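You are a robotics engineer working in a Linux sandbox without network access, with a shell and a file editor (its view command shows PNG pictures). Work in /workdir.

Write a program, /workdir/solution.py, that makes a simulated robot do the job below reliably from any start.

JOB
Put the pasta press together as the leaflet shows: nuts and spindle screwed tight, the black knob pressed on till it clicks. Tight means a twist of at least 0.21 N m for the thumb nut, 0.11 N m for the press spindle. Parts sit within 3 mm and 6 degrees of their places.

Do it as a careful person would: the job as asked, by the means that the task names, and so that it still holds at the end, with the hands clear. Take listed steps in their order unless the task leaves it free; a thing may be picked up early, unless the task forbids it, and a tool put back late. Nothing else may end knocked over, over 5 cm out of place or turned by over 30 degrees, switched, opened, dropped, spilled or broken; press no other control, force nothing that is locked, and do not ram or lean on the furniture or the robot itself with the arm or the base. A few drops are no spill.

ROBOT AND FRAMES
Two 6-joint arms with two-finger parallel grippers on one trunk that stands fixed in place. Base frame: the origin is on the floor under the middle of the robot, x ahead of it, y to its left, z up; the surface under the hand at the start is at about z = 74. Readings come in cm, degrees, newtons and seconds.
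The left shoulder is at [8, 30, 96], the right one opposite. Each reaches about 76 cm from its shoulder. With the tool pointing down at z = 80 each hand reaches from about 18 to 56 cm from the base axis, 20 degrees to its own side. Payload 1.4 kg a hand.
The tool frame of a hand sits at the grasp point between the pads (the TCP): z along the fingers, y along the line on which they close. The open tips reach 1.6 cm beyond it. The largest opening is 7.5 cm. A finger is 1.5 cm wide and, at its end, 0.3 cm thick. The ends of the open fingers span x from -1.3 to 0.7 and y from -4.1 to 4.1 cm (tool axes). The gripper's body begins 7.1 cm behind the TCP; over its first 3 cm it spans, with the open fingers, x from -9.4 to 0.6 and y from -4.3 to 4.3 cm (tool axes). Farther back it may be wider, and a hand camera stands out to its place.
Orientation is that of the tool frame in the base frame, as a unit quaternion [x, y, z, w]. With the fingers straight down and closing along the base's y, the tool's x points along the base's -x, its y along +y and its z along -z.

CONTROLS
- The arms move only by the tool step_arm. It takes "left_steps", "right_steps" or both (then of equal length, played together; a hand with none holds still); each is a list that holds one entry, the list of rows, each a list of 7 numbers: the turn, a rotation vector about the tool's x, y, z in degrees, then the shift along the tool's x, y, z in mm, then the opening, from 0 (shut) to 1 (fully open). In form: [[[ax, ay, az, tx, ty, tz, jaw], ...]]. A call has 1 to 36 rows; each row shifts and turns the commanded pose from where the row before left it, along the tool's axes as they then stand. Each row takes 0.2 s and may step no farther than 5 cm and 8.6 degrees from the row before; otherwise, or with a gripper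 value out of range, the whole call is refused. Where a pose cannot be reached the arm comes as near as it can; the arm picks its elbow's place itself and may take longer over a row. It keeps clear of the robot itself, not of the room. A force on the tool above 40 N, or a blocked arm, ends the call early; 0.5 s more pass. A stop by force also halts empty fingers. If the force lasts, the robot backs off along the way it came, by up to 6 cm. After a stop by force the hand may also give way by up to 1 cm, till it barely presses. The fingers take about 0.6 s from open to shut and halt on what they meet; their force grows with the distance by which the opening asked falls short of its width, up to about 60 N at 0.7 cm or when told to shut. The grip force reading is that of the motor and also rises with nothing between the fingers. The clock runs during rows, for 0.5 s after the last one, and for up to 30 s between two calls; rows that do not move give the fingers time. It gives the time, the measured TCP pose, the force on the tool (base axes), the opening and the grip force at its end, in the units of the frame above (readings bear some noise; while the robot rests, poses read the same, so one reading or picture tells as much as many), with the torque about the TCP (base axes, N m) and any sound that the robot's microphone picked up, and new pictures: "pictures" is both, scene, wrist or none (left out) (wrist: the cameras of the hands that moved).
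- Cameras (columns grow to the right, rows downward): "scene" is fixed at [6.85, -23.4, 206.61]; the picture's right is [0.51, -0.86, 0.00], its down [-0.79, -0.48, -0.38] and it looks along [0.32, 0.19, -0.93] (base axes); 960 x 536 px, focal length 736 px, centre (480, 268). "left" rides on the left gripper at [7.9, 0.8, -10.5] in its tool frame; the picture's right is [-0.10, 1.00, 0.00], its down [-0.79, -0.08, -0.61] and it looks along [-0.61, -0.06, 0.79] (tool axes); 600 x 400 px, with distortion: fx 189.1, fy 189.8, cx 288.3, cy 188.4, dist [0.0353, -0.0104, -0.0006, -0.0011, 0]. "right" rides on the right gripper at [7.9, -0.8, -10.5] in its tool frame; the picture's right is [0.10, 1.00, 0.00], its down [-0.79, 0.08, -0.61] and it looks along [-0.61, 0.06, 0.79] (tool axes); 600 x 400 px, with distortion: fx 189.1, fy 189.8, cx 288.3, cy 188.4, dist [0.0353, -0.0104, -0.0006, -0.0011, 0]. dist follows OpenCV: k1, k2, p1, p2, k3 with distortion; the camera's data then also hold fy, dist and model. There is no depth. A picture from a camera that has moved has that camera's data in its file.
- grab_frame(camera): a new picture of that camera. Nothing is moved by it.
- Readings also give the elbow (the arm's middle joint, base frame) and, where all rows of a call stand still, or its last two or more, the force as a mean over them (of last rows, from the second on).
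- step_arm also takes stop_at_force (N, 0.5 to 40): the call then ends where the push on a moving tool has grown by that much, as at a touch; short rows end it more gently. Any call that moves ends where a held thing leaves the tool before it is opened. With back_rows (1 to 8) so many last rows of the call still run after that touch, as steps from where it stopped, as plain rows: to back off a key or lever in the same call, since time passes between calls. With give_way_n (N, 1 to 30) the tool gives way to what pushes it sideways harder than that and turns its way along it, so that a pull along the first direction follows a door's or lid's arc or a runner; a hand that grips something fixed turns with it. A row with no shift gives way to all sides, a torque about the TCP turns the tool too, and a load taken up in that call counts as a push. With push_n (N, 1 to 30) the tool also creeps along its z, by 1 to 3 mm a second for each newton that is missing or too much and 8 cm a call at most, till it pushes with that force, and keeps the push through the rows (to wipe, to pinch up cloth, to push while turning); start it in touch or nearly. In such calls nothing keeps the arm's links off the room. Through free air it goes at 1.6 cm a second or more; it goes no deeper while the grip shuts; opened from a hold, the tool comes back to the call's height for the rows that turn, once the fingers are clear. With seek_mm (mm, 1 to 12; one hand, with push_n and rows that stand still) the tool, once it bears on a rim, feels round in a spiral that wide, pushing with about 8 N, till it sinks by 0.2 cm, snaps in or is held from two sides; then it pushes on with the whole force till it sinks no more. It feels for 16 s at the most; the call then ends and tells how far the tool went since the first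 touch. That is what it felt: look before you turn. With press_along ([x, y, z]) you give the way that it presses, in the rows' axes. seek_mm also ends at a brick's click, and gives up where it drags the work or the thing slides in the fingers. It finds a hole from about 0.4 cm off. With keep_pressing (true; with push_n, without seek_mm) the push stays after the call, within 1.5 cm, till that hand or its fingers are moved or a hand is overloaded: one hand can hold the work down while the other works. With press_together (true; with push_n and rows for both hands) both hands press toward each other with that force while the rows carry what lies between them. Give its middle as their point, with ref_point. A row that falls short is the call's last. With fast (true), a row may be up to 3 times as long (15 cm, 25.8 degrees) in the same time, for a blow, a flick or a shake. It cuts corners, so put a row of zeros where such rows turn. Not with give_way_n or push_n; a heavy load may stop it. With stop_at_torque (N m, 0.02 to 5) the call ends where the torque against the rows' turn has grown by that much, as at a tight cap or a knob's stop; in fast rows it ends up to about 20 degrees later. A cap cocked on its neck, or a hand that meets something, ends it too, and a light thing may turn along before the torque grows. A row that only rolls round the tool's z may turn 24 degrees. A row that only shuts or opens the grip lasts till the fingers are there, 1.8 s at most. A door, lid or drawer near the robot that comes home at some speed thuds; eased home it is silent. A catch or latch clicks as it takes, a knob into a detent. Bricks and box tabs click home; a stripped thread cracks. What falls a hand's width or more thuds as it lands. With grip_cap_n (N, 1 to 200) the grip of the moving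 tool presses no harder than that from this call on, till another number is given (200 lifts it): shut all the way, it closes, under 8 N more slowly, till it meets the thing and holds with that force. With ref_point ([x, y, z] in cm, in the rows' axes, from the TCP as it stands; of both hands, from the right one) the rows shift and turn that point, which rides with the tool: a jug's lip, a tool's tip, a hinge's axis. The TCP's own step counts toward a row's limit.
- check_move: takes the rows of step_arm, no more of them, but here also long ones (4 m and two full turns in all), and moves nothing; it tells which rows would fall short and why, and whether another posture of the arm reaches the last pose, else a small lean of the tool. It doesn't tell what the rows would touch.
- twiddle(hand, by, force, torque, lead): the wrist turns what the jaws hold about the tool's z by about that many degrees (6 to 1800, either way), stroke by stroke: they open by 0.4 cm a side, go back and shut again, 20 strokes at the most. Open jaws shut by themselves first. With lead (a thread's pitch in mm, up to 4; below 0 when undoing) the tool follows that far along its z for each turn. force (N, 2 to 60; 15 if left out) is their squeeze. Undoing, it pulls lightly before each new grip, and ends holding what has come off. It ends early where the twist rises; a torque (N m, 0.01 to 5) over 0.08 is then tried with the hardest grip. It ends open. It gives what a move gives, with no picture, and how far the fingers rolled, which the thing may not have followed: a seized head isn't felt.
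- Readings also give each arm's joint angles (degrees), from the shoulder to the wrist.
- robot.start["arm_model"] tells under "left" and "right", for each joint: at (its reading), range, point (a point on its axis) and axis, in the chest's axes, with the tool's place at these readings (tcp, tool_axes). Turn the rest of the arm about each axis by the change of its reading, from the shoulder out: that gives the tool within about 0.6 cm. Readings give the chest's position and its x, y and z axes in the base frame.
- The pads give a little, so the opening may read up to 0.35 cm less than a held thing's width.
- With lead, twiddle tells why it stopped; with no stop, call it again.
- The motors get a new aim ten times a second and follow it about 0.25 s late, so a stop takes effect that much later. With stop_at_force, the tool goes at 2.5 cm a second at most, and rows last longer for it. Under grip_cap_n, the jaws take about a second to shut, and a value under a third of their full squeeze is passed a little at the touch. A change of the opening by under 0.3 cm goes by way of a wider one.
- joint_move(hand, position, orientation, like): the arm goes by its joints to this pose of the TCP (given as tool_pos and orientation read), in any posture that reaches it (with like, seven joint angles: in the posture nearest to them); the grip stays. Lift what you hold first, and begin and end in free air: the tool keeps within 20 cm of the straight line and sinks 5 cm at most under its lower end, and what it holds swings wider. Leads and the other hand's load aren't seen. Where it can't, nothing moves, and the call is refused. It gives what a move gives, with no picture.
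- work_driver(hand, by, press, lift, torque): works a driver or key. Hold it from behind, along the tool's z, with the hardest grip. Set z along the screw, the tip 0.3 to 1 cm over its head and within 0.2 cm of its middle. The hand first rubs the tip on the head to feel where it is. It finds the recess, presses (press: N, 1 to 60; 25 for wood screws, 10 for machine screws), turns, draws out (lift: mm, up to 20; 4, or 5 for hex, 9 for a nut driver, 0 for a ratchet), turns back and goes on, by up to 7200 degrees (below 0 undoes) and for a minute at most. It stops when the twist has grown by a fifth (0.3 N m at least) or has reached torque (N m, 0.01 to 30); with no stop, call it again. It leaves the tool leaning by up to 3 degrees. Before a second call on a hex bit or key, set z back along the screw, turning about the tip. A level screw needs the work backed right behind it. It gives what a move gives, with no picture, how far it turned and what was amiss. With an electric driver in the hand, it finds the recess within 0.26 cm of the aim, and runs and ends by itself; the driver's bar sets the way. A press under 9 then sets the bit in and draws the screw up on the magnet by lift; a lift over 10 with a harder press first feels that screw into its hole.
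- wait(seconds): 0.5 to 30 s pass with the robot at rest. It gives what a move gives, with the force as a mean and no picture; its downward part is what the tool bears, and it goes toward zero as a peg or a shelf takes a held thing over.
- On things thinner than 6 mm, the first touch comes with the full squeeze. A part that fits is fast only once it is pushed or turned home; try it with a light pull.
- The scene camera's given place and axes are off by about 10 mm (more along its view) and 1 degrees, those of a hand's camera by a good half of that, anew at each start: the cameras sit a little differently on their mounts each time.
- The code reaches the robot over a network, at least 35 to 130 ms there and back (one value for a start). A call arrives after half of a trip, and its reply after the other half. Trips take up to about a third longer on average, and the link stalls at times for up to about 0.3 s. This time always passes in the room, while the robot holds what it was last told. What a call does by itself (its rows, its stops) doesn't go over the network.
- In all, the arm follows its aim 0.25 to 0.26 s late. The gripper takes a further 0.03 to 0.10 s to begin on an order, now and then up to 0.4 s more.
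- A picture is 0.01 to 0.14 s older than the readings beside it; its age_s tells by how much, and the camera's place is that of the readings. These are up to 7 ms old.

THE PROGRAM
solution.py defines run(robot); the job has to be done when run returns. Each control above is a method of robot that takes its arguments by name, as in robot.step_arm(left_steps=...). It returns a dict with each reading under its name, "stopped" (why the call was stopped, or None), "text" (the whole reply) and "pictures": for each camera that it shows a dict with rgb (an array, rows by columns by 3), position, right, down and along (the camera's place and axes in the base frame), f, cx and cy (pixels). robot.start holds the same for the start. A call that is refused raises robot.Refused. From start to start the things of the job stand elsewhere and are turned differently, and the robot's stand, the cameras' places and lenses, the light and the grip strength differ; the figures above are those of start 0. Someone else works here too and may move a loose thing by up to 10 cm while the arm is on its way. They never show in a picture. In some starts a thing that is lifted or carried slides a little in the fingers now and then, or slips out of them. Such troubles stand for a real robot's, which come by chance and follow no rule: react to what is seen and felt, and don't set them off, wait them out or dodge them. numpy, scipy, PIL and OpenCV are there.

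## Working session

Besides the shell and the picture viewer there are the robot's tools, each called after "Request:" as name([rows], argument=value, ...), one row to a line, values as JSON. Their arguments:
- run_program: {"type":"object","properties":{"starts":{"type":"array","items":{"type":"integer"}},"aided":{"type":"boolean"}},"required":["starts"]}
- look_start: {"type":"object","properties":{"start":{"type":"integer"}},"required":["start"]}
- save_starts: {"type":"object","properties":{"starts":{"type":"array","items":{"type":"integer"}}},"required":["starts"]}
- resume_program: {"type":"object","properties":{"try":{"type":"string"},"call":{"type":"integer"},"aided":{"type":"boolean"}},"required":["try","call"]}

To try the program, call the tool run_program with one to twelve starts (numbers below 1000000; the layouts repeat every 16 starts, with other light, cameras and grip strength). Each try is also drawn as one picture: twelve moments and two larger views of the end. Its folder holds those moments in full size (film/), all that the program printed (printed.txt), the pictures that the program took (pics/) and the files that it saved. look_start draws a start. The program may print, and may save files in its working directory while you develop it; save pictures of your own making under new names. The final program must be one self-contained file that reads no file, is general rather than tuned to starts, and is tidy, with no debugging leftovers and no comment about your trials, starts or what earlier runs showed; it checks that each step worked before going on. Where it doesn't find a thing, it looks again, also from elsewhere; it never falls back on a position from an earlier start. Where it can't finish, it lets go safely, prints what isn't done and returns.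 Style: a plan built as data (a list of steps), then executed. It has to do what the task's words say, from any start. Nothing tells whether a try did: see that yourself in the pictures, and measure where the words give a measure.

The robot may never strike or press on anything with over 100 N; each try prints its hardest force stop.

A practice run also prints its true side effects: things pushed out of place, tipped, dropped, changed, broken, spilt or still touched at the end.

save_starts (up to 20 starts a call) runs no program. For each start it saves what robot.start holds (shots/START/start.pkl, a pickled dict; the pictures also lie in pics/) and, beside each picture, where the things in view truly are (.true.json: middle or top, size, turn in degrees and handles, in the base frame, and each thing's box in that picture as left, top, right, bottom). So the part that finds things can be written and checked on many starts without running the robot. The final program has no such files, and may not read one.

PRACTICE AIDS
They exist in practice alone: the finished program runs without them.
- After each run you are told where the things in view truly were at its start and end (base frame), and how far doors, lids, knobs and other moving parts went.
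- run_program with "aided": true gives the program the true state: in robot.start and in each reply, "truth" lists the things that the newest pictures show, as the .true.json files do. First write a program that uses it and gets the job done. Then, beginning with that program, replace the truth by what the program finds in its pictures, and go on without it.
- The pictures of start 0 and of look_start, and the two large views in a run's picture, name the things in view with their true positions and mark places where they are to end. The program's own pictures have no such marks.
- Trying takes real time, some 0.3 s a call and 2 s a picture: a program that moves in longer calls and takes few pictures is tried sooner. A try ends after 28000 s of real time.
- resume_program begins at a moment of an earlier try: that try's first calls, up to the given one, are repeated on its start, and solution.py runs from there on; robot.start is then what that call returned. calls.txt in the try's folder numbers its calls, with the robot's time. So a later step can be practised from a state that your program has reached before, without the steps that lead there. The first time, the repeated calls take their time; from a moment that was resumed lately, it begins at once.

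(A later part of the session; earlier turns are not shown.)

View /workdir/tmp/a.png

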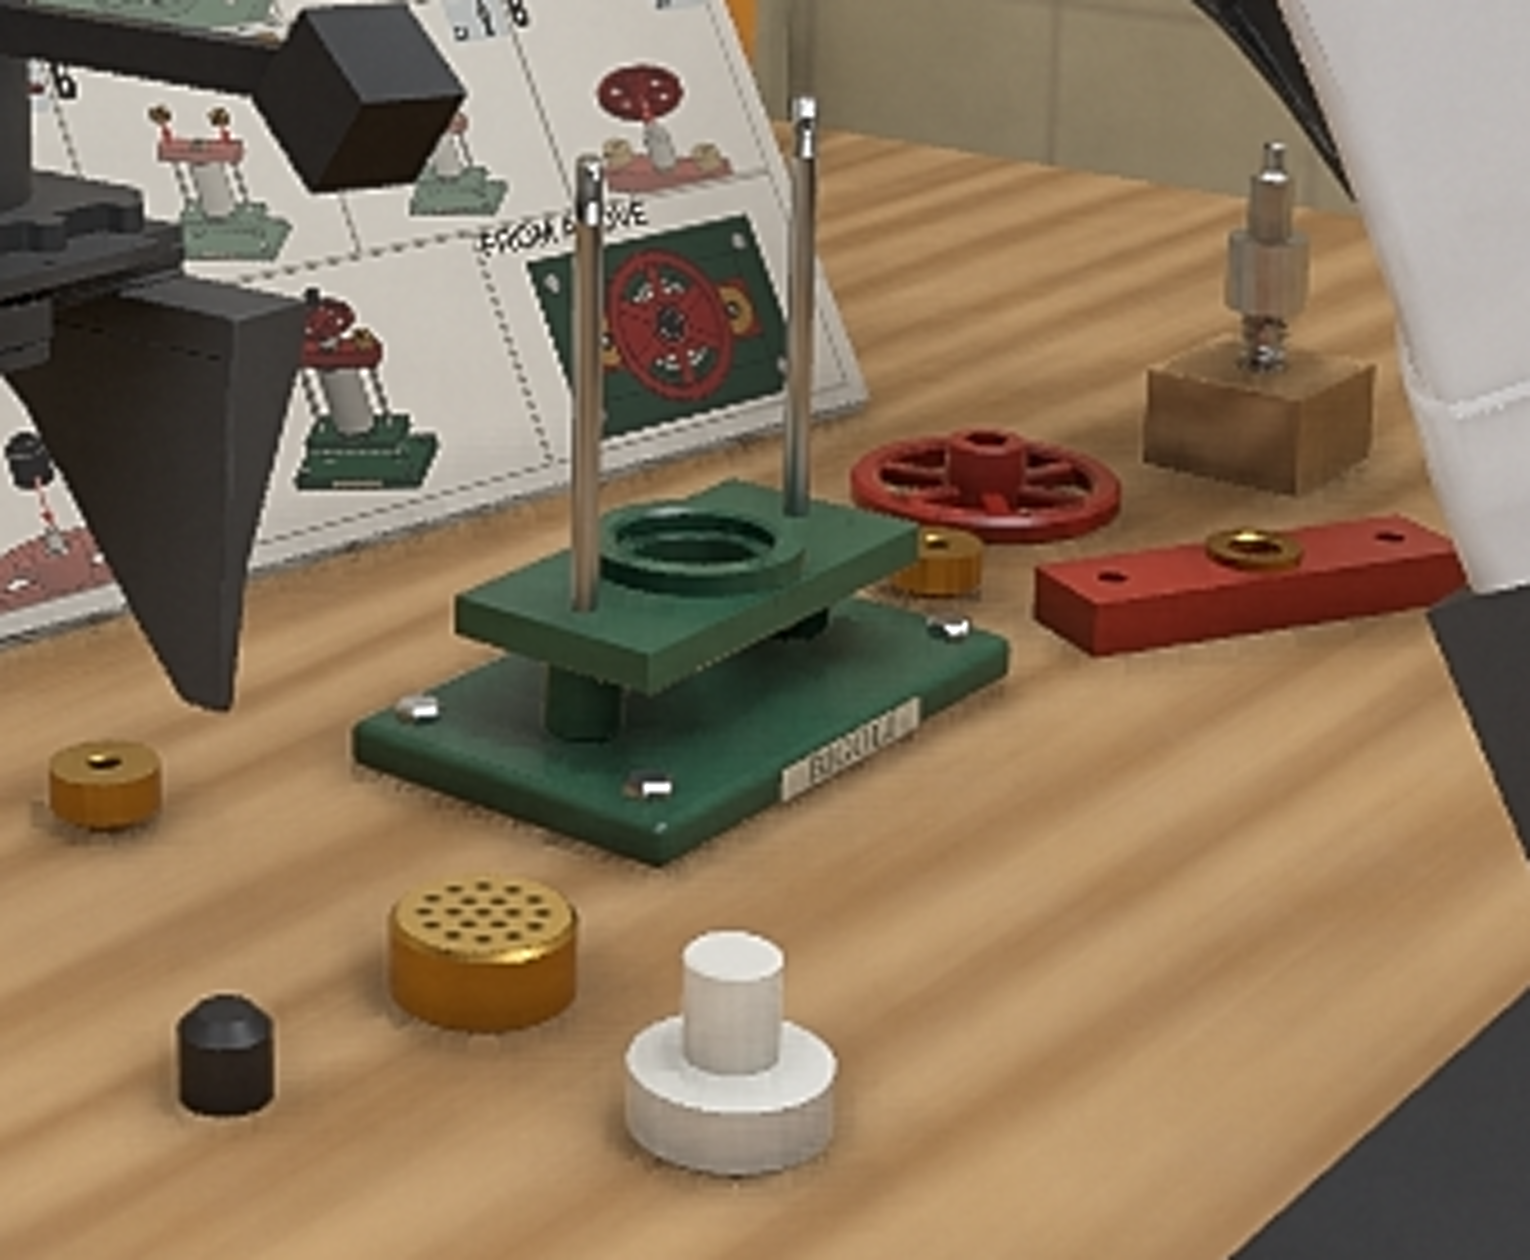

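```bash
cd /workdir && cat > solution.py <<'EOF'
import os, sys, pickle, time
import numpy as np
from scipy.spatial.transform import Rotation as Rot

def pose(r,h):
    return np.array(r[h+'_tool_pos'],float), Rot.from_quat(r[h+'_orientation']).as_matrix()
DOWN=np.diag([-1.,1,-1])
def rows_to(p0,R0,p1,R1,jaw,step=3.0,ang=7.0):
    rv=Rot.from_matrix(R0.T@R1).as_rotvec()
    n=max(1,int(np.ceil(max(np.linalg.norm(p1-p0)/step,np.degrees(np.linalg.norm(rv))/ang))))
    rows=[];R=R0
    for i in range(n):
        rows.append([*np.degrees(rv/n),*(R.T@(p1-p0)/n*10),jaw])
        R=R@Rot.from_rotvec(rv/n).as_matrix()
    return [[float(x) for x in r] for r in rows]
def run(robot):
    print(os.getcwd(), os.listdir('.'))
    log=[]
    r=robot.start
    def show(tag,r,h):
        p,R=pose(r,h)
        print(tag,r['time_s'],p,np.round(np.degrees(Rot.from_matrix(R@DOWN.T).as_rotvec()),2),r[h+'_contact_force'],r[h+'_ft_torque'],r['stopped'])
    h='left'
    show('start',r,h)
    for i in range(3):
        r=robot.step_arm(left_steps=[[[0,0,0,0,0,0,1]]*2]); show('zero',r,h)
    print(r['text']); print(r.keys())
    r=robot.step_arm(left_steps=[[[0,0,0,0,0,-25,1]]*4]); show('up10',r,h)
    for i in range(2):
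        r=robot.step_arm(left_steps=[[[0,0,0,0,0,0,1]]*2]); show('zero',r,h)
    for ax in (3,4,5):
        for s in (1,1,1,1,1,1,1,1,-1,-1,-1,-1,-1,-1,-1,-1):
            row=[0,0,0,0,0,0,1]; row[ax]=s*1.0
            r=robot.step_arm(left_steps=[[row]]); show(f'ax{ax} {s}',r,h)
    r=robot.step_arm(left_steps=[[[0,0,8,20,0,0,1]]*3]); show('turn+shift',r,h)
    r=robot.step_arm(left_steps=[[[0,0,-8,0,0,0,1]]*3],pictures='both'); show('turnback',r,h)
    print(r['text']); print(r.keys()); print(r.get('truth'))
    g=robot.grab_frame(camera='left'); print(g['text'],g.keys())
    c=robot.check_move(left_steps=[[[0,0,0,-300,-300,0,1]]]); print(c)
EOF
```

```text
(no output)
```

Request:
run_program(starts=[0], aided=true)

```text
start 0: the program ran to its end; ended at 51 s after 58 calls; force stops 0; side effects: none; picture: runs/003_start0/film.png
truly, at the start (base frame, cm): pasta die middle [46.3, 8.3, 75.0], turned -73.0 degrees; press barrel middle [49.3, 30.2, 78.2], turned -82.0 degrees; press piston middle [48.1, 21.6, 76.1], turned -118.0 degrees; press yoke middle [35.6, -16.2, 75.1], turned -106.0 degrees; hand wheel middle [62.2, -25.4, 75.1], turned -97.0 degrees; thumb nut middle [59.5, -0.5, 74.8], turned -76.0 degrees; thumb nut middle [51.2, -18.8, 74.8], turned -97.0 degrees; press spindle middle [48.5, -38.0, 80.3], turned -90.0 degrees; spindle knob middle [51.8, 15.3, 75.0], turned -99.0 degrees; leaflet middle [74.7, 5.3, 87.3], turned -95.0 degrees
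truly, at the end (base frame, cm): pasta die middle [46.3, 8.3, 75.0], turned -73.0 degrees; press barrel middle [49.3, 30.2, 78.2], turned -82.0 degrees; press piston middle [48.1, 21.6, 76.1], turned -118.0 degrees; press yoke middle [35.6, -16.2, 75.1], turned -106.0 degrees; hand wheel middle [62.2, -25.4, 75.1], turned -97.0 degrees; thumb nut middle [59.5, -0.5, 74.8], turned -76.0 degrees; thumb nut middle [51.2, -18.8, 74.8], turned -97.0 degrees; press spindle middle [48.5, -38.0, 80.3], turned -90.0 degrees; spindle knob middle [51.8, 15.3, 75.0], turned -99.0 degrees
, 'foot_top_z': [74.0, 78.2]}, {'name': 'press yoke', 'centre': [35.6, -16.2, 75.1], 'size': [13.8, 3.6, 2.2], 'yaw': -106.0, 'tilt': 0, 'foot_top_z': [74.0, 76.2]}, {'name': 'hand wheel', 'centre': [62.2, -25.4, 75.1], 'size': [9.4, 9.4, 2.3], 'yaw': -97.0, 'tilt': 0, 'foot_top_z': [74.0, 76.3]}, {'name': 'thumb nut', 'centre': [59.5, -0.5, 74.8], 'size': [3.0, 3.0, 1.6], 'yaw': -76.0, 'tilt': 0, 'foot_top_z': [74.0, 75.6]}, {'name': 'thumb nut', 'centre': [51.2, -18.8, 74.8], 'size': [3.0, 3.0, 1.6], 'yaw': -97.0, 'tilt': 0, 'foot_top_z': [74.0, 75.6]}, {'name': 'press spindle', 'centre': [48.5, -38.0, 80.3], 'size': [2.8, 2.8, 11.0], 'yaw': -90.0, 'tilt': 0, 'foot_top_z': [74.8, 85.8]}, {'name': 'spindle knob', 'centre': [51.8, 15.3, 75.0], 'size': [2.2, 2.2, 2.1], 'yaw': -99.0, 'tilt': 0, 'foot_top_z': [74.0, 76.1]}]
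taken dict_keys(['stopped', 'text', 'taken', 'truth', 'pictures'])
{'stopped': None, 'text': 'left hand would fall short: row 1 (row 1: joint 4 at its end (1 is at the shoulder); short by 29.2 cm and 0.0 degrees; no clear posture reaches the last pose from here)', 'left hand would fall short': 'row 1 (row 1: joint 4 at its end (1 is at the shoulder); short by 29.2 cm and 0.0 degrees; no clear posture reaches the last pose from here)', 'truth': [{'name': 'pasta die', 'centre': [46.3, 8.3, 75.0], 'size': [4.6, 4.6, 2.0], 'yaw': -73.0, 'tilt': 0, 'foot_top_z': [74.0, 76.0]}, {'name': 'press barrel', 'centre': [49.3, 30.2, 78.2], 'size': [5.6, 5.6, 8.5], 'yaw': -82.0, 'tilt': 0, 'foot_top_z': [74.0, 82.5]}, {'name': 'press piston', 'centre': [48.1, 21.6, 76.1], 'size': [4.6, 4.6, 4.2], 'yaw': -118.0, 'tilt': 0, 'foot_top_z': [74.0, 78.2]}, {'name': 'press yoke', 'centre': [35.6, -16.2, 75.1], 'size': [13.8, 3.6, 2.2], 'yaw': -106.0, 'tilt': 0, 'foot_top_z': [74.0, 76.2]}, {'name': 'hand wheel', 'centre': [62.2, -25.4, 75.1], 'size': [9.4, 9.4, 2.3], 'yaw': -97.0, 'tilt': 0, 'foot_top_z': [74.0, 76.3]}, {'name': 'thumb nut', 'centre': [59.5, -0.5, 74.8], 'size': [3.0, 3.0, 1.6], 'yaw': -76.0, 'tilt': 0, 'foot_top_z': [74.0, 75.6]}, {'name': 'thumb nut', 'centre': [51.2, -18.8, 74.8], 'size': [3.0, 3.0, 1.6], 'yaw': -97.0, 'tilt': 0, 'foot_top_z': [74.0, 75.6]}, {'name': 'press spindle', 'centre': [48.5, -38.0, 80.3], 'size': [2.8, 2.8, 11.0], 'yaw': -90.0, 'tilt': 0, 'foot_top_z': [74.8, 85.8]}, {'name': 'spindle knob', 'centre': [51.8, 15.3, 75.0], 'size': [2.2, 2.2, 2.1], 'yaw': -99.0, 'tilt': 0, 'foot_top_z': [74.0, 76.1]}], 'pictures': {}}
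```

```bash
cd /workdir; ls -R runs/003_start0 | head -50; cut -c1-420 runs/003_start0/printed.txt; head -5 runs/003_start0/calls.txt
```

```text
runs/003_start0:
calls.txt
film
film.png
pics
printed.txt
solution.py

runs/003_start0/film:
00_0s.png
01_6s.png
02_11s.png
03_16s.png
04_22s.png
05_27s.png
06_32s.png
07_37s.png
08_42s.png
09_47s.png
10_51s.png
11_51s.png

runs/003_start0/pics:
000_left.json
000_left.png
000_right.json
000_right.png
000_scene.json
000_scene.png
065_left.json
065_left.png
065_scene.json
065_scene.png
066_left.json
066_left.png
/workdir/runs/003_start0 ['.link', 'solution.py', 'printed.txt', 'pics']
start 0.0 [39.79 30.05 88.63] [-0.46 -0.23 -0.11] [0.0, -0.3, -0.3] [-0.01, 0.02, 0.03] None
zero 1.2 [39.79 30.07 88.63] [-0.46 -0.23  0.  ] [-0.1, 0.5, -0.6] [0.01, -0.01, 0.03] None
zero 2.3 [39.79 30.07 88.63] [-0.46 -0.23  0.  ] [-0.1, -0.2, 0.0] [-0.01, -0.01, -0.02] None
zero 3.3 [39.79 30.07 88.63] [-0.46 -0.23  0.  ] [-0.9, 0.0, -0.5] [-0.03, 0.01, 0.0] None
time_s: 3.3
left_tool_pos: [39.79, 30.07, 88.63]
left_orientation: [0.0, 1.0, -0.004, 0.002]
left_contact_force: [-0.9, 0.0, -0.5]
left_mean force: [-0.14, -0.08, -0.14]
left_ft_torque: [-0.03, 0.01, 0.0]
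left_opening: 7.5
left_grip_force: 0.1
left_joint angles: [-0.3, 26.6, 0.0, 93.1, 60.1, 89.5, -0.3]
left_elbow: [19.8, 30.1, 119.58]
right_tool_pos: [39.88, -30.09, 88.45]
right_orientation: [-0.003, 1.0, -0.003, 0.004]
right_contact_force: [-0.3, -0.2, 0.8]
right_mean force: [0.16, 0.03, -0.33]
right_ft_torque: [-0.02, -0.02, -0.04]
right_opening: 7.5
right_grip_force: 0.1
right_joint angles: [0.0, 26.8, 0.0, 93.2, 59.6, 90.4, -0.2]
right_elbow: [19.89, -30.0, 119.6]
left joints allow a turn about the tool's z of: [120.0, -120.0]
chest position: [0.01, -0.01, 96.01]
chest axes: [[1.0, 0.0, 0.0], [0.0, 1.0, 0.0], [0.0, 0.0, 1.0]]
dict_keys(['stopped', 'text', 'time_s', 'left_tool_pos', 'left_orientation', 'left_contact_force', 'left_mean force', 'left_ft_torque', 'left_opening', 'left_grip_force', 'left_joint angles', 'left_elbow', 'right_tool_pos', 'right_orientation', 'right_contact_force', 'right_mean force', 'right_ft_torque', 'right_opening', 'right_grip_force', 'right_joint angles', 'right_elbow', "left joints allow a turn about the too
up10 4.8 [39.72 30.13 98.16] [-0.46  0.46  0.11] [-1.0, -1.2, -1.1] [-0.01, 0.0, 0.03] None
zero 5.8 [39.72 30.13 98.17] [-0.46  0.46  0.11] [-0.1, 0.2, -1.0] [0.02, -0.04, -0.01] None
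zero 6.9 [39.72 30.13 98.18] [-0.46  0.46  0.11] [0.0, -0.1, -1.1] [0.06, -0.02, 0.02] None
ax3 1 7.8 [39.73 30.14 98.2 ] [-0.46  0.46  0.11] [2.4, -0.2, 1.0] [0.0, 0.0, 0.0] None
ax3 1 8.6 [39.73 30.12 98.25] [-0.46  0.34  0.  ] [1.8, 0.0, 0.3] [0.0, -0.04, -0.02] None
ax3 1 9.5 [39.66 30.1  98.32] [-0.46  0.23  0.  ] [2.0, -0.2, 0.6] [0.0, 0.03, -0.01] None
ax3 1 10.3 [39.47 30.11 98.32] [-0.46  0.46  0.  ] [2.8, 0.3, 1.1] [-0.02, 0.03, 0.04] None
ax3 1 11.2 [39.38 30.11 98.32] [-0.46  0.46  0.  ] [3.4, 0.1, 1.4] [0.03, 0.02, 0.01] None
ax3 1 12.1 [39.26 30.09 98.36] [-0.46  0.46  0.  ] [3.3, -1.0, -0.3] [0.0, 0.01, 0.0] None
ax3 1 12.9 [39.14 30.11 98.39] [-0.46  0.46  0.  ] [2.3, -0.1, 0.4] [-0.01, 0.01, 0.01] None
ax3 1 13.8 [39.03 30.1  98.34] [-0.46  0.46  0.  ] [1.8, 0.2, 0.9] [-0.03, 0.02, -0.02] None
ax3 -1 14.7 [39.03 30.13 98.32] [-0.46  0.46  0.11] [1.1, 0.0, -0.5] [0.01, -0.01, 0.03] None
ax3 -1 15.6 [39.03 30.1  98.33] [-0.46  0.46  0.  ] [0.5, 0.9, 0.2] [-0.02, 0.06, 0.0] None
ax3 -1 16.5 [39.06 30.09 98.36] [-0.46  0.46  0.  ] [-0.7, 0.5, -0.7] [-0.02, 0.01, 0.0] None
ax3 -1 17.3 [39.22 30.04 98.51] [-0.46  0.   -0.11] [-0.3, 0.5, -0.4] [0.01, 0.0, 0.0] None
ax3 -1 18.2 [39.31 30.08 98.59] [-0.46 -0.23  0.  ] [-0.6, 0.2, -0.2] [-0.02, -0.02, -0.03] None
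ax3 -1 19.1 [39.45 30.09 98.68] [-0.46 -0.34  0.  ] [-2.4, -0.9, -1.0] [-0.02, 0.0, 0.01] None
ax3 -1 19.9 [39.55 30.1  98.71] [-0.46 -0.46  0.  ] [-1.3, -0.2, -0.7] [0.0, 0.0, 0.0] None
ax3 -1 20.8 [39.58 30.07 98.74] [-0.46 -0.46  0.  ] [-1.2, 0.0, -2.1] [-0.02, -0.01, 0.0] None
ax4 1 21.6 [39.64 30.18 98.77] [-0.46 -0.46  0.11] [-1.1, -0.4, -0.9] [-0.04, 0.01, 0.02] None
ax4 1 22.4 [39.66 30.19 98.77] [-0.46 -0.46  0.  ] [-0.8, -0.4, -0.7] [0.02, 0.0, 0.03] None
ax4 1 23.3 [39.68 30.25 98.79] [-0.46 -0.46  0.  ] [-1.8, -0.8, -0.4] [0.0, -0.03, 0.04] None
ax4 1 24.2 [39.68 30.42 98.78] [-0.46 -0.57  0.  ] [-0.8, 0.2, 0.1] [0.0, -0.03, 0.02] None
ax4 1 25.0 [39.7  30.51 98.77] [-0.46 -0.57  0.  ] [-2.9, 0.0, 0.2] [0.06, -0.02, 0.01] None
ax4 1 25.9 [39.7  30.56 98.77] [-0.46 -0.57  0.11] [-0.3, 0.1, -1.2] [0.0, -0.02, 0.0] None
ax4 1 26.7 [39.67 30.7  98.78] [-0.46 -0.57  0.11] [-0.6, -0.1, 1.2] [0.02, -0.02, 0.01] None
ax4 1 27.6 [39.66 30.78 98.76] [-0.46 -0.46  0.11] [-1.1, -0.2, -0.4] [0.01, 0.0, 0.0] None
ax4 -1 28.5 [39.63 30.75 98.77] [-0.46 -0.46  0.11] [-1.7, -1.3, -0.8] [0.01, -0.03, 0.0] None
ax4 -1 29.3 [39.68 30.71 98.76] [-0.46 -0.46  0.  ] [-1.7, -0.6, -1.3] [-0.01, 0.01, 0.0] None
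ax4 -1 30.2 [39.65 30.65 98.76] [-0.46 -0.46 -0.11] [-1.1, 0.0, -0.7] [0.0, -0.05, -0.01] None
ax4 -1 31.0 [39.67 30.58 98.76] [-0.46 -0.46 -0.11] [-0.7, 0.2, -0.1] [-0.03, -0.02, -0.01] None
ax4 -1 31.9 [39.67 30.54 98.76] [-0.46 -0.46 -0.11] [-1.1, 0.4, -1.2] [-0.01, -0.02, -0.02] None
ax4 -1 32.7 [39.68 30.44 98.77] [-0.46 -0.46 -0.11] [1.1, -0.1, 0.0] [-0.02, 0.01, -0.02] None
ax4 -1 33.6 [39.68 30.38 98.77] [-0.46 -0.46 -0.23] [-0.4, 1.1, -0.2] [0.0, 0.02, -0.05] None
ax4 -1 34.4 [39.7  30.19 98.78] [-0.46 -0.46 -0.23] [-0.7, 0.3, -0.6] [-0.01, -0.01, 0.01] None
ax5 1 35.2 [39.7  30.19 98.78] [-0.46 -0.46 -0.23] [-0.8, -0.1, -0.9] [0.01, 0.0, 0.01] None
ax5 1 36.1 [39.74 30.2  98.77] [-0.46 -0.57 -0.23] [0.5, 0.5, 0.5] [-0.01, 0.03, -0.05] None
ax5 1 36.9 [39.73 30.23 98.6 ] [-0.46 -0.46 -0.23] [-1.1, -0.3, -0.5] [0.0, 0.0, 0.0] None
ax5 1 37.8 [39.76 30.21 98.55] [-0.46 -0.57 -0.23] [-0.8, 0.0, -0.6] [-0.01, 0.0, 0.01] None
ax5 1 38.7 [39.74 30.21 98.4 ] [-0.46 -0.46 -0.23] [-0.4, 0.2, -0.4] [-0.01, 0.03, -0.02] None
ax5 1 39.5 [39.8  30.19 98.32] [-0.46 -0.57 -0.23] [0.0, 0.1, 0.3] [0.0, 0.03, 0.0] None
ax5 1 40.4 [39.79 30.19 98.25] [-0.46 -0.57 -0.23] [0.5, 0.4, 0.9] [0.01, 0.02, 0.0] None
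ax5 1 41.2 [39.72 30.19 98.04] [-0.46 -0.46 -0.23] [0.2, -0.3, 0.6] [-0.02, -0.01, -0.02] None
ax5 -1 42.1 [39.69 30.18 98.04] [-0.46 -0.34 -0.23] [-1.7, 0.5, -0.6] [0.01, -0.01, 0.0] None
ax5 -1 42.9 [39.68 30.2  98.06] [-0.46 -0.34 -0.23] [0.4, 0.6, 0.9] [0.02, 0.04, 0.0] None
ax5 -1 43.8 [39.65 30.2  98.1 ] [-0.46 -0.23 -0.23] [-1.3, -0.5, -0.3] [0.0, -0.02, -0.01] None
ax5 -1 44.7 [39.65 30.2  98.1 ] [-0.46 -0.23 -0.23] [-1.0, 0.2, -1.0] [0.03, -0.04, 0.01] None
ax5 -1 45.5 [39.64 30.18 98.22] [-0.46 -0.23 -0.23] [-1.7, 0.8, 0.0] [0.0, 0.0, -0.03] None
ax5 -1 46.4 [39.63 30.18 98.33] [-0.46 -0.23 -0.23] [-1.2, 0.4, -1.4] [0.02, 0.01, -0.01] None
ax5 -1 47.3 [39.68 30.2  98.53] [-0.46 -0.34 -0.23] [-0.7, 0.2, -0.6] [-0.01, 0.0, -0.03] None
ax5 -1 48.2 [39.65 30.2  98.62] [-0.46 -0.34 -0.23] [-0.7, 0.3, -1.6] [0.02, -0.04, -0.01] None
turn+shift 49.4 [33.95 30.95 98.44] [ -0.46   0.23 -23.79] [0.7, -0.1, 1.0] [-0.02, 0.01, 0.01] None
turnback 50.7 [33.73 30.93 98.58] [-0.57 -0.11 -0.57] [-1.0, 0.0, -1.1] [0.02, -0.04, -0.02] None
time_s: 50.7
left_tool_pos: [33.73, 30.93, 98.58]
left_orientation: [0.005, 1.0, -0.005, 0.001]
left_contact_force: [-1.0, 0.0, -1.1]
left_ft_torque: [0.02, -0.04, -0.02]
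left_opening: 7.5
left_grip_force: 0.1
left_joint angles: [-1.9, 10.6, 0.0, 91.6, 77.6, 89.4, -2.5]
left_elbow: [12.92, 30.2, 121.9]
right_tool_pos: [39.89, -30.09, 88.46]
right_orientation: [-0.003, 1.0, -0.003, 0.004]
right_contact_force: [0.2, -0.3, 0.9]
right_ft_torque: [-0.01, 0.03, -0.03]
right_opening: 7.5
right_grip_force: 0.0
right_joint angles: [0.0, 26.8, 0.0, 93.2, 59.6, 90.3, -0.2]
right_elbow: [19.89, -30.0, 119.6]
left joints allow a turn about the tool's z of: [120.0, -120.0]
chest position: [0.01, -0.01, 96.01]
chest axes: [[1.0, 0.0, 0.0], [0.0, 1.0, 0.0], [0.0, 0.0, 1.0]]
dict_keys(['stopped', 'text', 'time_s', 'left_tool_pos', 'left_orientation', 'left_contact_force', 'left_ft_torque', 'left_opening', 'left_grip_force', 'left_joint angles', 'left_elbow', 'right_tool_pos', 'right_orientation', 'right_contact_force', 'right_ft_torque', 'right_opening', 'right_grip_force', 'right_joint angles', 'right_elbow', "left joints allow a turn about the tool's z of", 'chest position', 'chest axe
[{'name': 'pasta die', 'centre': [46.3, 8.3, 75.0], 'size': [4.6, 4.6, 2.0], 'yaw': -73.0, 'tilt': 0, 'foot_top_z': [74.0, 76.0]}, {'name': 'press barrel', 'centre': [49.3, 30.2, 78.2], 'size': [5.6, 5.6, 8.5], 'yaw': -82.0, 'tilt': 0, 'foot_top_z': [74.0, 82.5]}, {'name': 'press piston', 'centre': [48.1, 21.6, 76.1], 'size': [4.6, 4.6, 4.2], 'yaw': -118.0, 'tilt': 0, 'foot_top_z': [74.0, 78.2]}, {'name': 'press yoke
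taken dict_keys(['stopped', 'text', 'taken', 'truth', 'pictures'])
{'stopped': None, 'text': 'left hand would fall short: row 1 (row 1: joint 4 at its end (1 is at the shoulder); short by 29.2 cm and 0.0 degrees; no clear posture reaches the last pose from here)', 'left hand would fall short': 'row 1 (row 1: joint 4 at its end (1 is at the shoulder); short by 29.2 cm and 0.0 degrees; no clear posture reaches the last pose from here)', 'truth': [{'name': 'pasta die', 'centre': [46.3,
1 1.2 s step_arm
2 2.3 s step_arm
3 3.3 s step_arm
4 4.8 s step_arm
5 5.8 s step_arm
```

View /workdir/runs/003_start0/film.png

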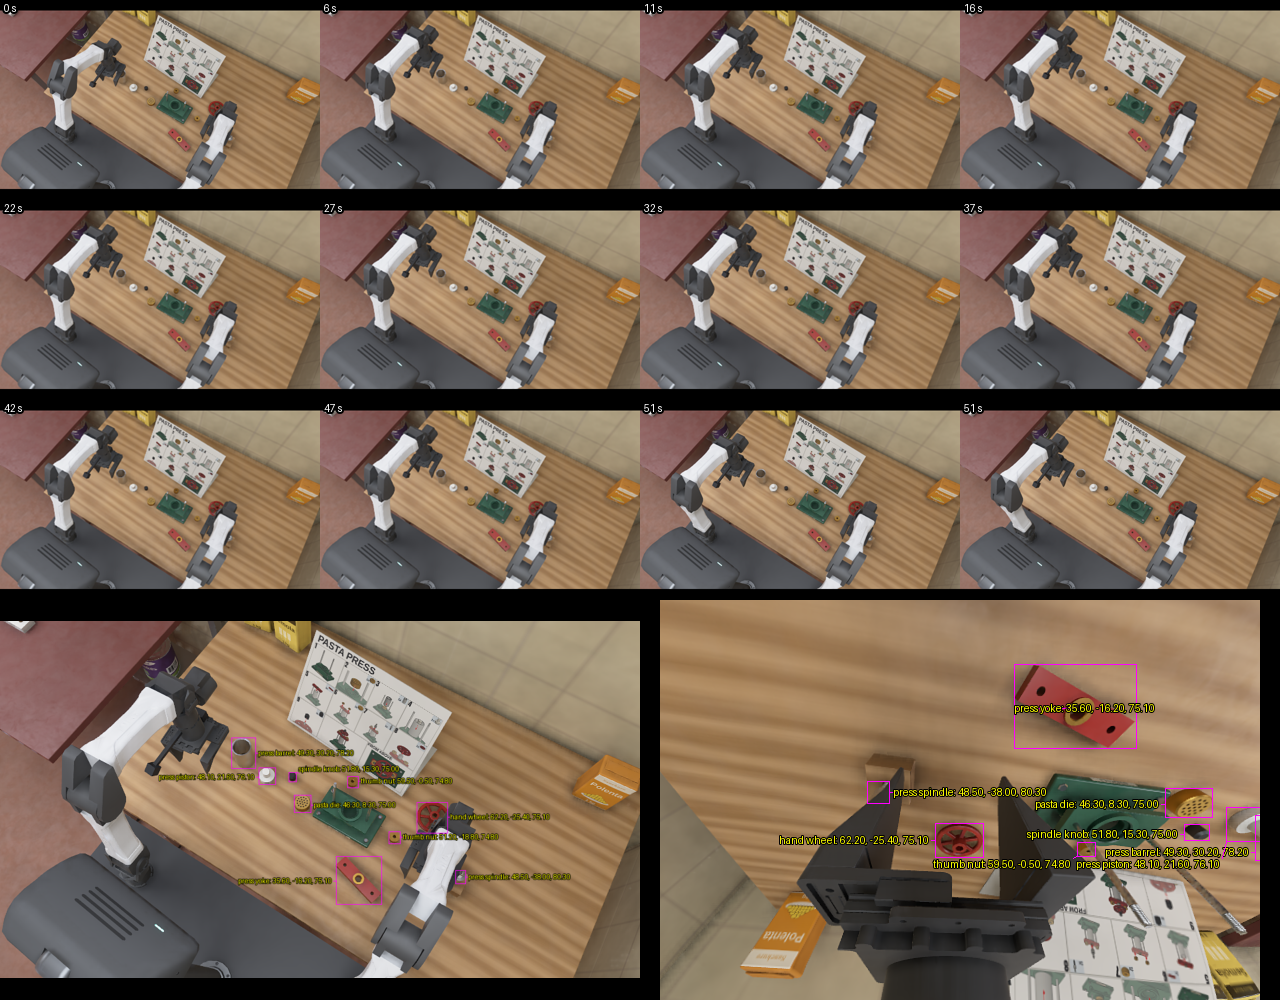

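```bash
cd /workdir && python3 -c "
import pickle,numpy as np
np.set_printoptions(precision=3,suppress=True,linewidth=200)
out=[]
for i in range(16):
  d=pickle.load(open(f'shots/{i}/start.pkl','rb'))
  for h in ['left','right']:
    m=d['arm_model'][h]; P=np.array(m['point']);A=np.array(m['axis']);q=np.array(m['at']);T=np.array(m['tool_axes']).T;t=np.array(m['tcp'])
    # W: closest point of axes 6,7
    M=np.c_[A[5],-A[6]]; s=np.linalg.lstsq(M,P[6]-P[5],rcond=None)[0]; W=P[5]+s[0]*A[5]; W2=P[6]+s[1]*A[6]
    u=P[3]-P[1]; f=P[4]-P[3]; w=W-P[4]
    ang=lambda v: np.degrees(np.arctan2(v[0],v[2]))
    out.append([np.linalg.norm(u),np.linalg.norm(f),np.linalg.norm(w),np.linalg.norm(W-W2),*(T.T@(W-t)),ang(u)-q[1],ang(f)-q[1]-q[3],(ang(w)-q[1]-q[3]-q[4]+180)%360-180,*(T.T@A[6])])
out=np.array(out);print(out.mean(0));print(out.std(0))
"
```

```text
[ 26.4    25.224   7.4     0.003  -4.399  -0.001 -16.63   -0.002 -13.762   0.002  -0.      0.      0.   ]
[0.003 0.003 0.004 0.002 0.004 0.004 0.004 0.006 0.009 0.035 0.    0.    1.   ]
```

```bash
mkdir -p /workdir/src && cd /workdir && cat > src/a_geom.py <<'EOF'
import numpy as np
import cv2
from scipy.spatial.transform import Rotation

UP = np.array([0.0, 0.0, 1.0])
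DOWN = np.diag([-1.0, 1.0, -1.0])
SIDE = {"left": -1.0, "right": 1.0}
OTHER = {"left": "right", "right": "left"}


def rot(vector):
    """Rotation matrix of a rotation vector in radians."""
    return cv2.Rodrigues(np.asarray(vector, float))[0]


def rotvec(matrix):
    return Rotation.from_matrix(matrix).as_rotvec()


def turn(axis, degrees):
    return rot(np.eye(3)["xyz".index(axis)] * np.radians(degrees))


def frame(R=np.eye(3), p=(0.0, 0.0, 0.0)):
    T = np.eye(4)
    T[:3, :3], T[:3, 3] = R, p
    return T


def inv(T):
    return frame(T[:3, :3].T, -T[:3, :3].T @ T[:3, 3])


def apply(T, points):
    return np.asarray(points, float) @ T[:3, :3].T + T[:3, 3]


def shifted(T, by):
    return frame(T[:3, :3], T[:3, 3] + by)


def unit(v):
    return v / np.maximum(np.linalg.norm(v, axis=-1, keepdims=True), 1e-12)


def wrap(degrees, period=360.0):
    return (degrees + period / 2) % period - period / 2


def tool_pose(point, heading, lean):
    """Tool pose with level closing line, the fingers leaning out along the heading."""
    return frame(turn("z", heading) @ turn("y", -lean) @ DOWN, point)


UPPER_ARM, FOREARM, FOREARM_BEND, WRIST = 26.4, 25.224, 13.762, 7.4
WRIST_IN_TOOL = np.array([-4.4, 0.0, -16.63])
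JOINT_RANGE = np.array([[-148, 173], [-88, 118], [2, 175], [-88, 88], [2, 178], [-118, 118]], float)


def arm_root(hand):
    return np.array([6.0, -30.0 * SIDE[hand], 96.0])


def bearing(hand, point):
    d = np.asarray(point)[:2] - arm_root(hand)[:2]
    return np.degrees(np.arctan2(d[1], d[0]))


def forward(hand, q):
    """Tool pose, and a point on and the direction of each joint's axis."""
    s = SIDE[hand]
    Z = turn("z", s * q[0])
    ray = lambda a: Z @ [np.sin(np.radians(a)), 0.0, np.cos(np.radians(a))]
    shoulder = arm_root(hand) + 2.0 * Z[:, 0]
    elbow = shoulder + UPPER_ARM * ray(q[1])
    wrist = elbow + FOREARM * ray(q[1] + q[2] - FOREARM_BEND)
    centre = wrist + WRIST * ray(q[1] + q[2] + q[3])
    A = Z @ turn("y", q[1] + q[2] + q[3] - 180)
    R = A @ turn("x", -s * (q[4] - 90)) @ DOWN @ turn("z", s * q[5])
    points = np.array([arm_root(hand), shoulder, elbow, wrist, centre, centre])
    axes = np.array([s * UP, Z[:, 1], Z[:, 1], Z[:, 1], -s * A[:, 0], s * R[:, 2]])
    return frame(R, centre - R @ WRIST_IN_TOOL), points, axes


def inverse(hand, T):
    """Joint angles for a tool pose, or None where it is too far."""
    s = SIDE[hand]
    centre = apply(T, WRIST_IN_TOOL) - arm_root(hand)
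    yaw = np.degrees(np.arctan2(centre[1], centre[0]))
    R = turn("z", -yaw) @ T[:3, :3]
    pitch = np.arctan2(R[0, 2], R[2, 2]) % (2 * np.pi)
    side = np.degrees(np.arcsin(np.clip(R[1, 2], -1, 1)))
    rest = (turn("y", np.degrees(pitch) - 180) @ turn("x", side) @ DOWN).T @ R
    roll = np.degrees(np.arctan2(rest[1, 0], rest[0, 0]))
    x = np.hypot(centre[0], centre[1]) - 2.0 - WRIST * np.sin(pitch)
    z = centre[2] - WRIST * np.cos(pitch)
    c = (x * x + z * z - UPPER_ARM ** 2 - FOREARM ** 2) / (2 * UPPER_ARM * FOREARM)
    if abs(c) > 1:
        return None
    bend = np.arccos(c)
    lift = np.arctan2(x, z) - np.arctan2(FOREARM * np.sin(bend), UPPER_ARM + FOREARM * c)
    lift, elbow = np.degrees(lift), np.degrees(bend) + FOREARM_BEND
    return np.array([s * yaw, lift, elbow, np.degrees(pitch) - lift - elbow, 90 - s * side, s * roll])
EOF
cat > tmp/t1.py <<'EOF'
import sys,pickle; sys.path.insert(0,'src')
from a_geom import *
np.set_printoptions(precision=2,suppress=True,linewidth=200)
T,_,_=forward('left',[-1.9,10.6,91.6,77.6,89.4,-2.5]);print(T[:3,3],Rotation.from_matrix(T[:3,:3]).as_quat().round(3),inverse('left',T))
for h in SIDE:
    q=np.array([20,50,70,30,120,-50.]);print(inverse(h,forward(h,q)[0]))
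for name,h,p in [('die seat','left',(50,-5,80.5)),('barrel','left',(50,-5,86)),('piston','left',(50,-5,88)),('yoke','right',(50,-5,95)),('nutL','left',(50,0.3,94)),('nutR','right',(50,-10.3,94)),('spindle','right',(50,-5,99)),('wheel','right',(50,-5,101)),('knobL','left',(50,-5,101)),('far barrel','left',(66,13.6,81)),('far wheel','right',(64,-17,76)),('knob far','left',(65.7,20.5,75.5)),('spindle pick','right',(48.5,-38,82)),('yoke pick','right',(35,-25,76))]:
    s=''
    for lean in range(0,50,5):
        ok=[]
        for dh in range(-130,131,5):
            q=inverse(h,tool_pose(p,bearing(h,p)+dh,lean))
            if q is not None and q[2]>36 and (q>JOINT_RANGE[:,0]+3).all() and (q<JOINT_RANGE[:,1]-3).all(): ok.append(dh)
        s+=f' {lean}:'+(f'{min(ok)}..{max(ok)}'+('*' if 0 not in ok else '') if ok else '-')
    print(name,s)
EOF
python3 tmp/t1.py
```

```text
[33.74 30.94 98.59] [ 0.01  1.   -0.01  0.  ] [-1.9 10.6 91.6 77.6 89.4 -2.5]
[ 20.  50.  70.  30. 120. -50.]
[ 20.  50.  70.  30. 120. -50.]
die seat  0:- 5:- 10:- 15:- 20:- 25:-45..45 30:-55..55 35:-60..60 40:-65..65 45:-65..65
barrel  0:- 5:- 10:- 15:- 20:- 25:-25..25 30:-45..45 35:-55..55 40:-60..60 45:-65..65
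piston  0:- 5:- 10:- 15:- 20:- 25:-10..10 30:-40..40 35:-50..50 40:-55..55 45:-60..60
yoke  0:- 5:- 10:- 15:- 20:-25..25 25:-50..50 30:-60..60 35:-65..65 40:-70..70 45:-70..70
nutL  0:- 5:- 10:- 15:- 20:- 25:-25..25 30:-45..45 35:-55..55 40:-60..60 45:-65..65
nutR  0:- 5:- 10:- 15:-65..65 20:-70..70 25:-75..75 30:-75..75 35:-75..75 40:-75..75 45:-75..75
spindle  0:- 5:- 10:- 15:- 20:- 25:-20..20 30:-45..45 35:-55..55 40:-60..60 45:-65..65
wheel  0:- 5:- 10:- 15:- 20:- 25:- 30:-35..35 35:-45..45 40:-55..55 45:-60..60
knobL  0:- 5:- 10:- 15:- 20:- 25:- 30:- 35:- 40:-20..20 45:-35..35
far barrel  0:- 5:- 10:- 15:- 20:- 25:- 30:- 35:-5..5 40:-30..30 45:-40..40
far wheel  0:- 5:- 10:- 15:- 20:- 25:- 30:-30..30 35:-45..45 40:-50..50 45:-55..55
knob far  0:- 5:- 10:- 15:- 20:- 25:- 30:-15..15 35:-35..35 40:-45..45 45:-50..50
spindle pick  0:-120..120 5:-115..115 10:-115..115 15:-110..110 20:-110..110 25:-105..105 30:-105..105 35:-100..100 40:-100..100 45:-95..95
yoke pick  0:-120..120 5:-120..120 10:-115..115 15:-110..110 20:-110..110 25:-105..105 30:-100..100 35:-100..100 40:-95..95 45:-90..90
```

```bash
cd /workdir && cat > src/x_collect.py <<'EOF'

import pickle
def reading(r,h):
    return frame(Rotation.from_quat(r[h+'_orientation']).as_matrix(), r[h+'_tool_pos'])
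def rows_to(A,B,jaw,step=3.0,ang=7.0):
    rv=rotvec(A[:3,:3].T@B[:3,:3]); d=B[:3,3]-A[:3,3]
    n=max(1,int(np.ceil(max(np.linalg.norm(d)/step,np.degrees(np.linalg.norm(rv))/ang))))
    rows=[];R=A[:3,:3]
    for i in range(n):
        rows.append([*np.degrees(rv/n),*(R.T@d/n*10),jaw]); R=R@rot(rv/n)
    return [[float(x) for x in r] for r in rows]
def run(robot):
    log=[]; st={'r':robot.start}
    cmd={h:reading(robot.start,h) for h in SIDE}
    def go(h,p,dh,lean,pic=True,jaw=1.0,cams=None):
        T=tool_pose(p,bearing(h,p)+dh,lean)
        q=inverse(h,T)
        if q is None: print('far',h,p,dh,lean); return
        rows=rows_to(cmd[h],T,jaw)+[[0,0,0,0,0,0,jaw]]*2
        r=robot.step_arm(**{h+'_steps':[rows]},**({'pictures':'wrist'} if pic else {})); cmd[h]=T
        if r['stopped']: print('STOP',r['stopped'])
        r=dict(r); r['cmd']={k:v.copy() for k,v in cmd.items()}; r['hand']=h
        for c in cams or []: r['pictures'][c]=robot.grab_frame(camera=c)['pictures'][c]
        log.append(r)
        print(h,p,dh,lean,np.round(reading(r,h)[:3,3]-T[:3,3],2),np.round(np.degrees(rotvec(reading(r,h)[:3,:3]@T[:3,:3].T)),1),r[h+'_contact_force'],np.round(q))
    go('left',(30,32,100),0,0); go('right',(30,-32,100),0,0,cams=['scene'])
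    for h,s in (('left',1),('right',-1)):
        y0=-5
        go(h,(45,s*22,98),0,0)
        go(h,(52,s*22,98),0,20)
        go(h,(56,s*22,94),0,30)
        go(h,(42,y0+s*10,102),0,20)
        go(h,(48,y0+s*3,102),0,40)
        go(h,(48,y0+s*3,102),20,40)
        go(h,(48,y0+s*3,102),-20,40)
        go(h,(41,y0+s*8,100),0,15)
        go(h,(41,y0+s*8,91),0,15)
        go(h,(41,y0+s*8,91),0,30)
        go(h,(41,y0+s*8,91),0,45)
        go(h,(41,y0+s*8,91),35,30)
        go(h,(41,y0+s*8,91),-35,30)
        go(h,(41,y0,91),s*35,35)
        go(h,(42,y0,86),s*35,35)
        go(h,(42,y0,83),s*35,25,jaw=0.5)
        go(h,(42,y0,86),s*35,35,jaw=0.0)
        go(h,(41,y0+s*8,91),0,30)
        go(h,(40,y0+s*12,100),0,30,cams=[OTHER[h]])
        go(h,(30,s*32,100),0,0,pic=False)
    # spindle close-ups
    sp=[t['centre'] for r in log for t in r.get('truth',[]) if t['name']=='press spindle'][0]
    go('right',(sp[0],sp[1],93),0,25); go('right',(sp[0],sp[1],89),0,25); go('right',(sp[0],sp[1],89),-40,25);go('right',(sp[0]+3,sp[1],89),0,0);go('right',(sp[0],sp[1],89),0,25); go('right',(sp[0],sp[1],84),0,25); go('right',(sp[0],sp[1],93),0,25)
    w=[t['centre'] for r in log for t in r.get('truth',[]) if t['name']=='hand wheel'][0]
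    go('right',(w[0],w[1],90),0,30); go('right',(w[0],w[1],82),0,25); go('right',(w[0],w[1],79),0,20); go('right',(w[0],w[1],90),0,30,pic=False)
    pickle.dump(log,open('log.pkl','wb'))
EOF
cat src/a_geom.py src/x_collect.py > solution.py
```

```text
(no output)
```

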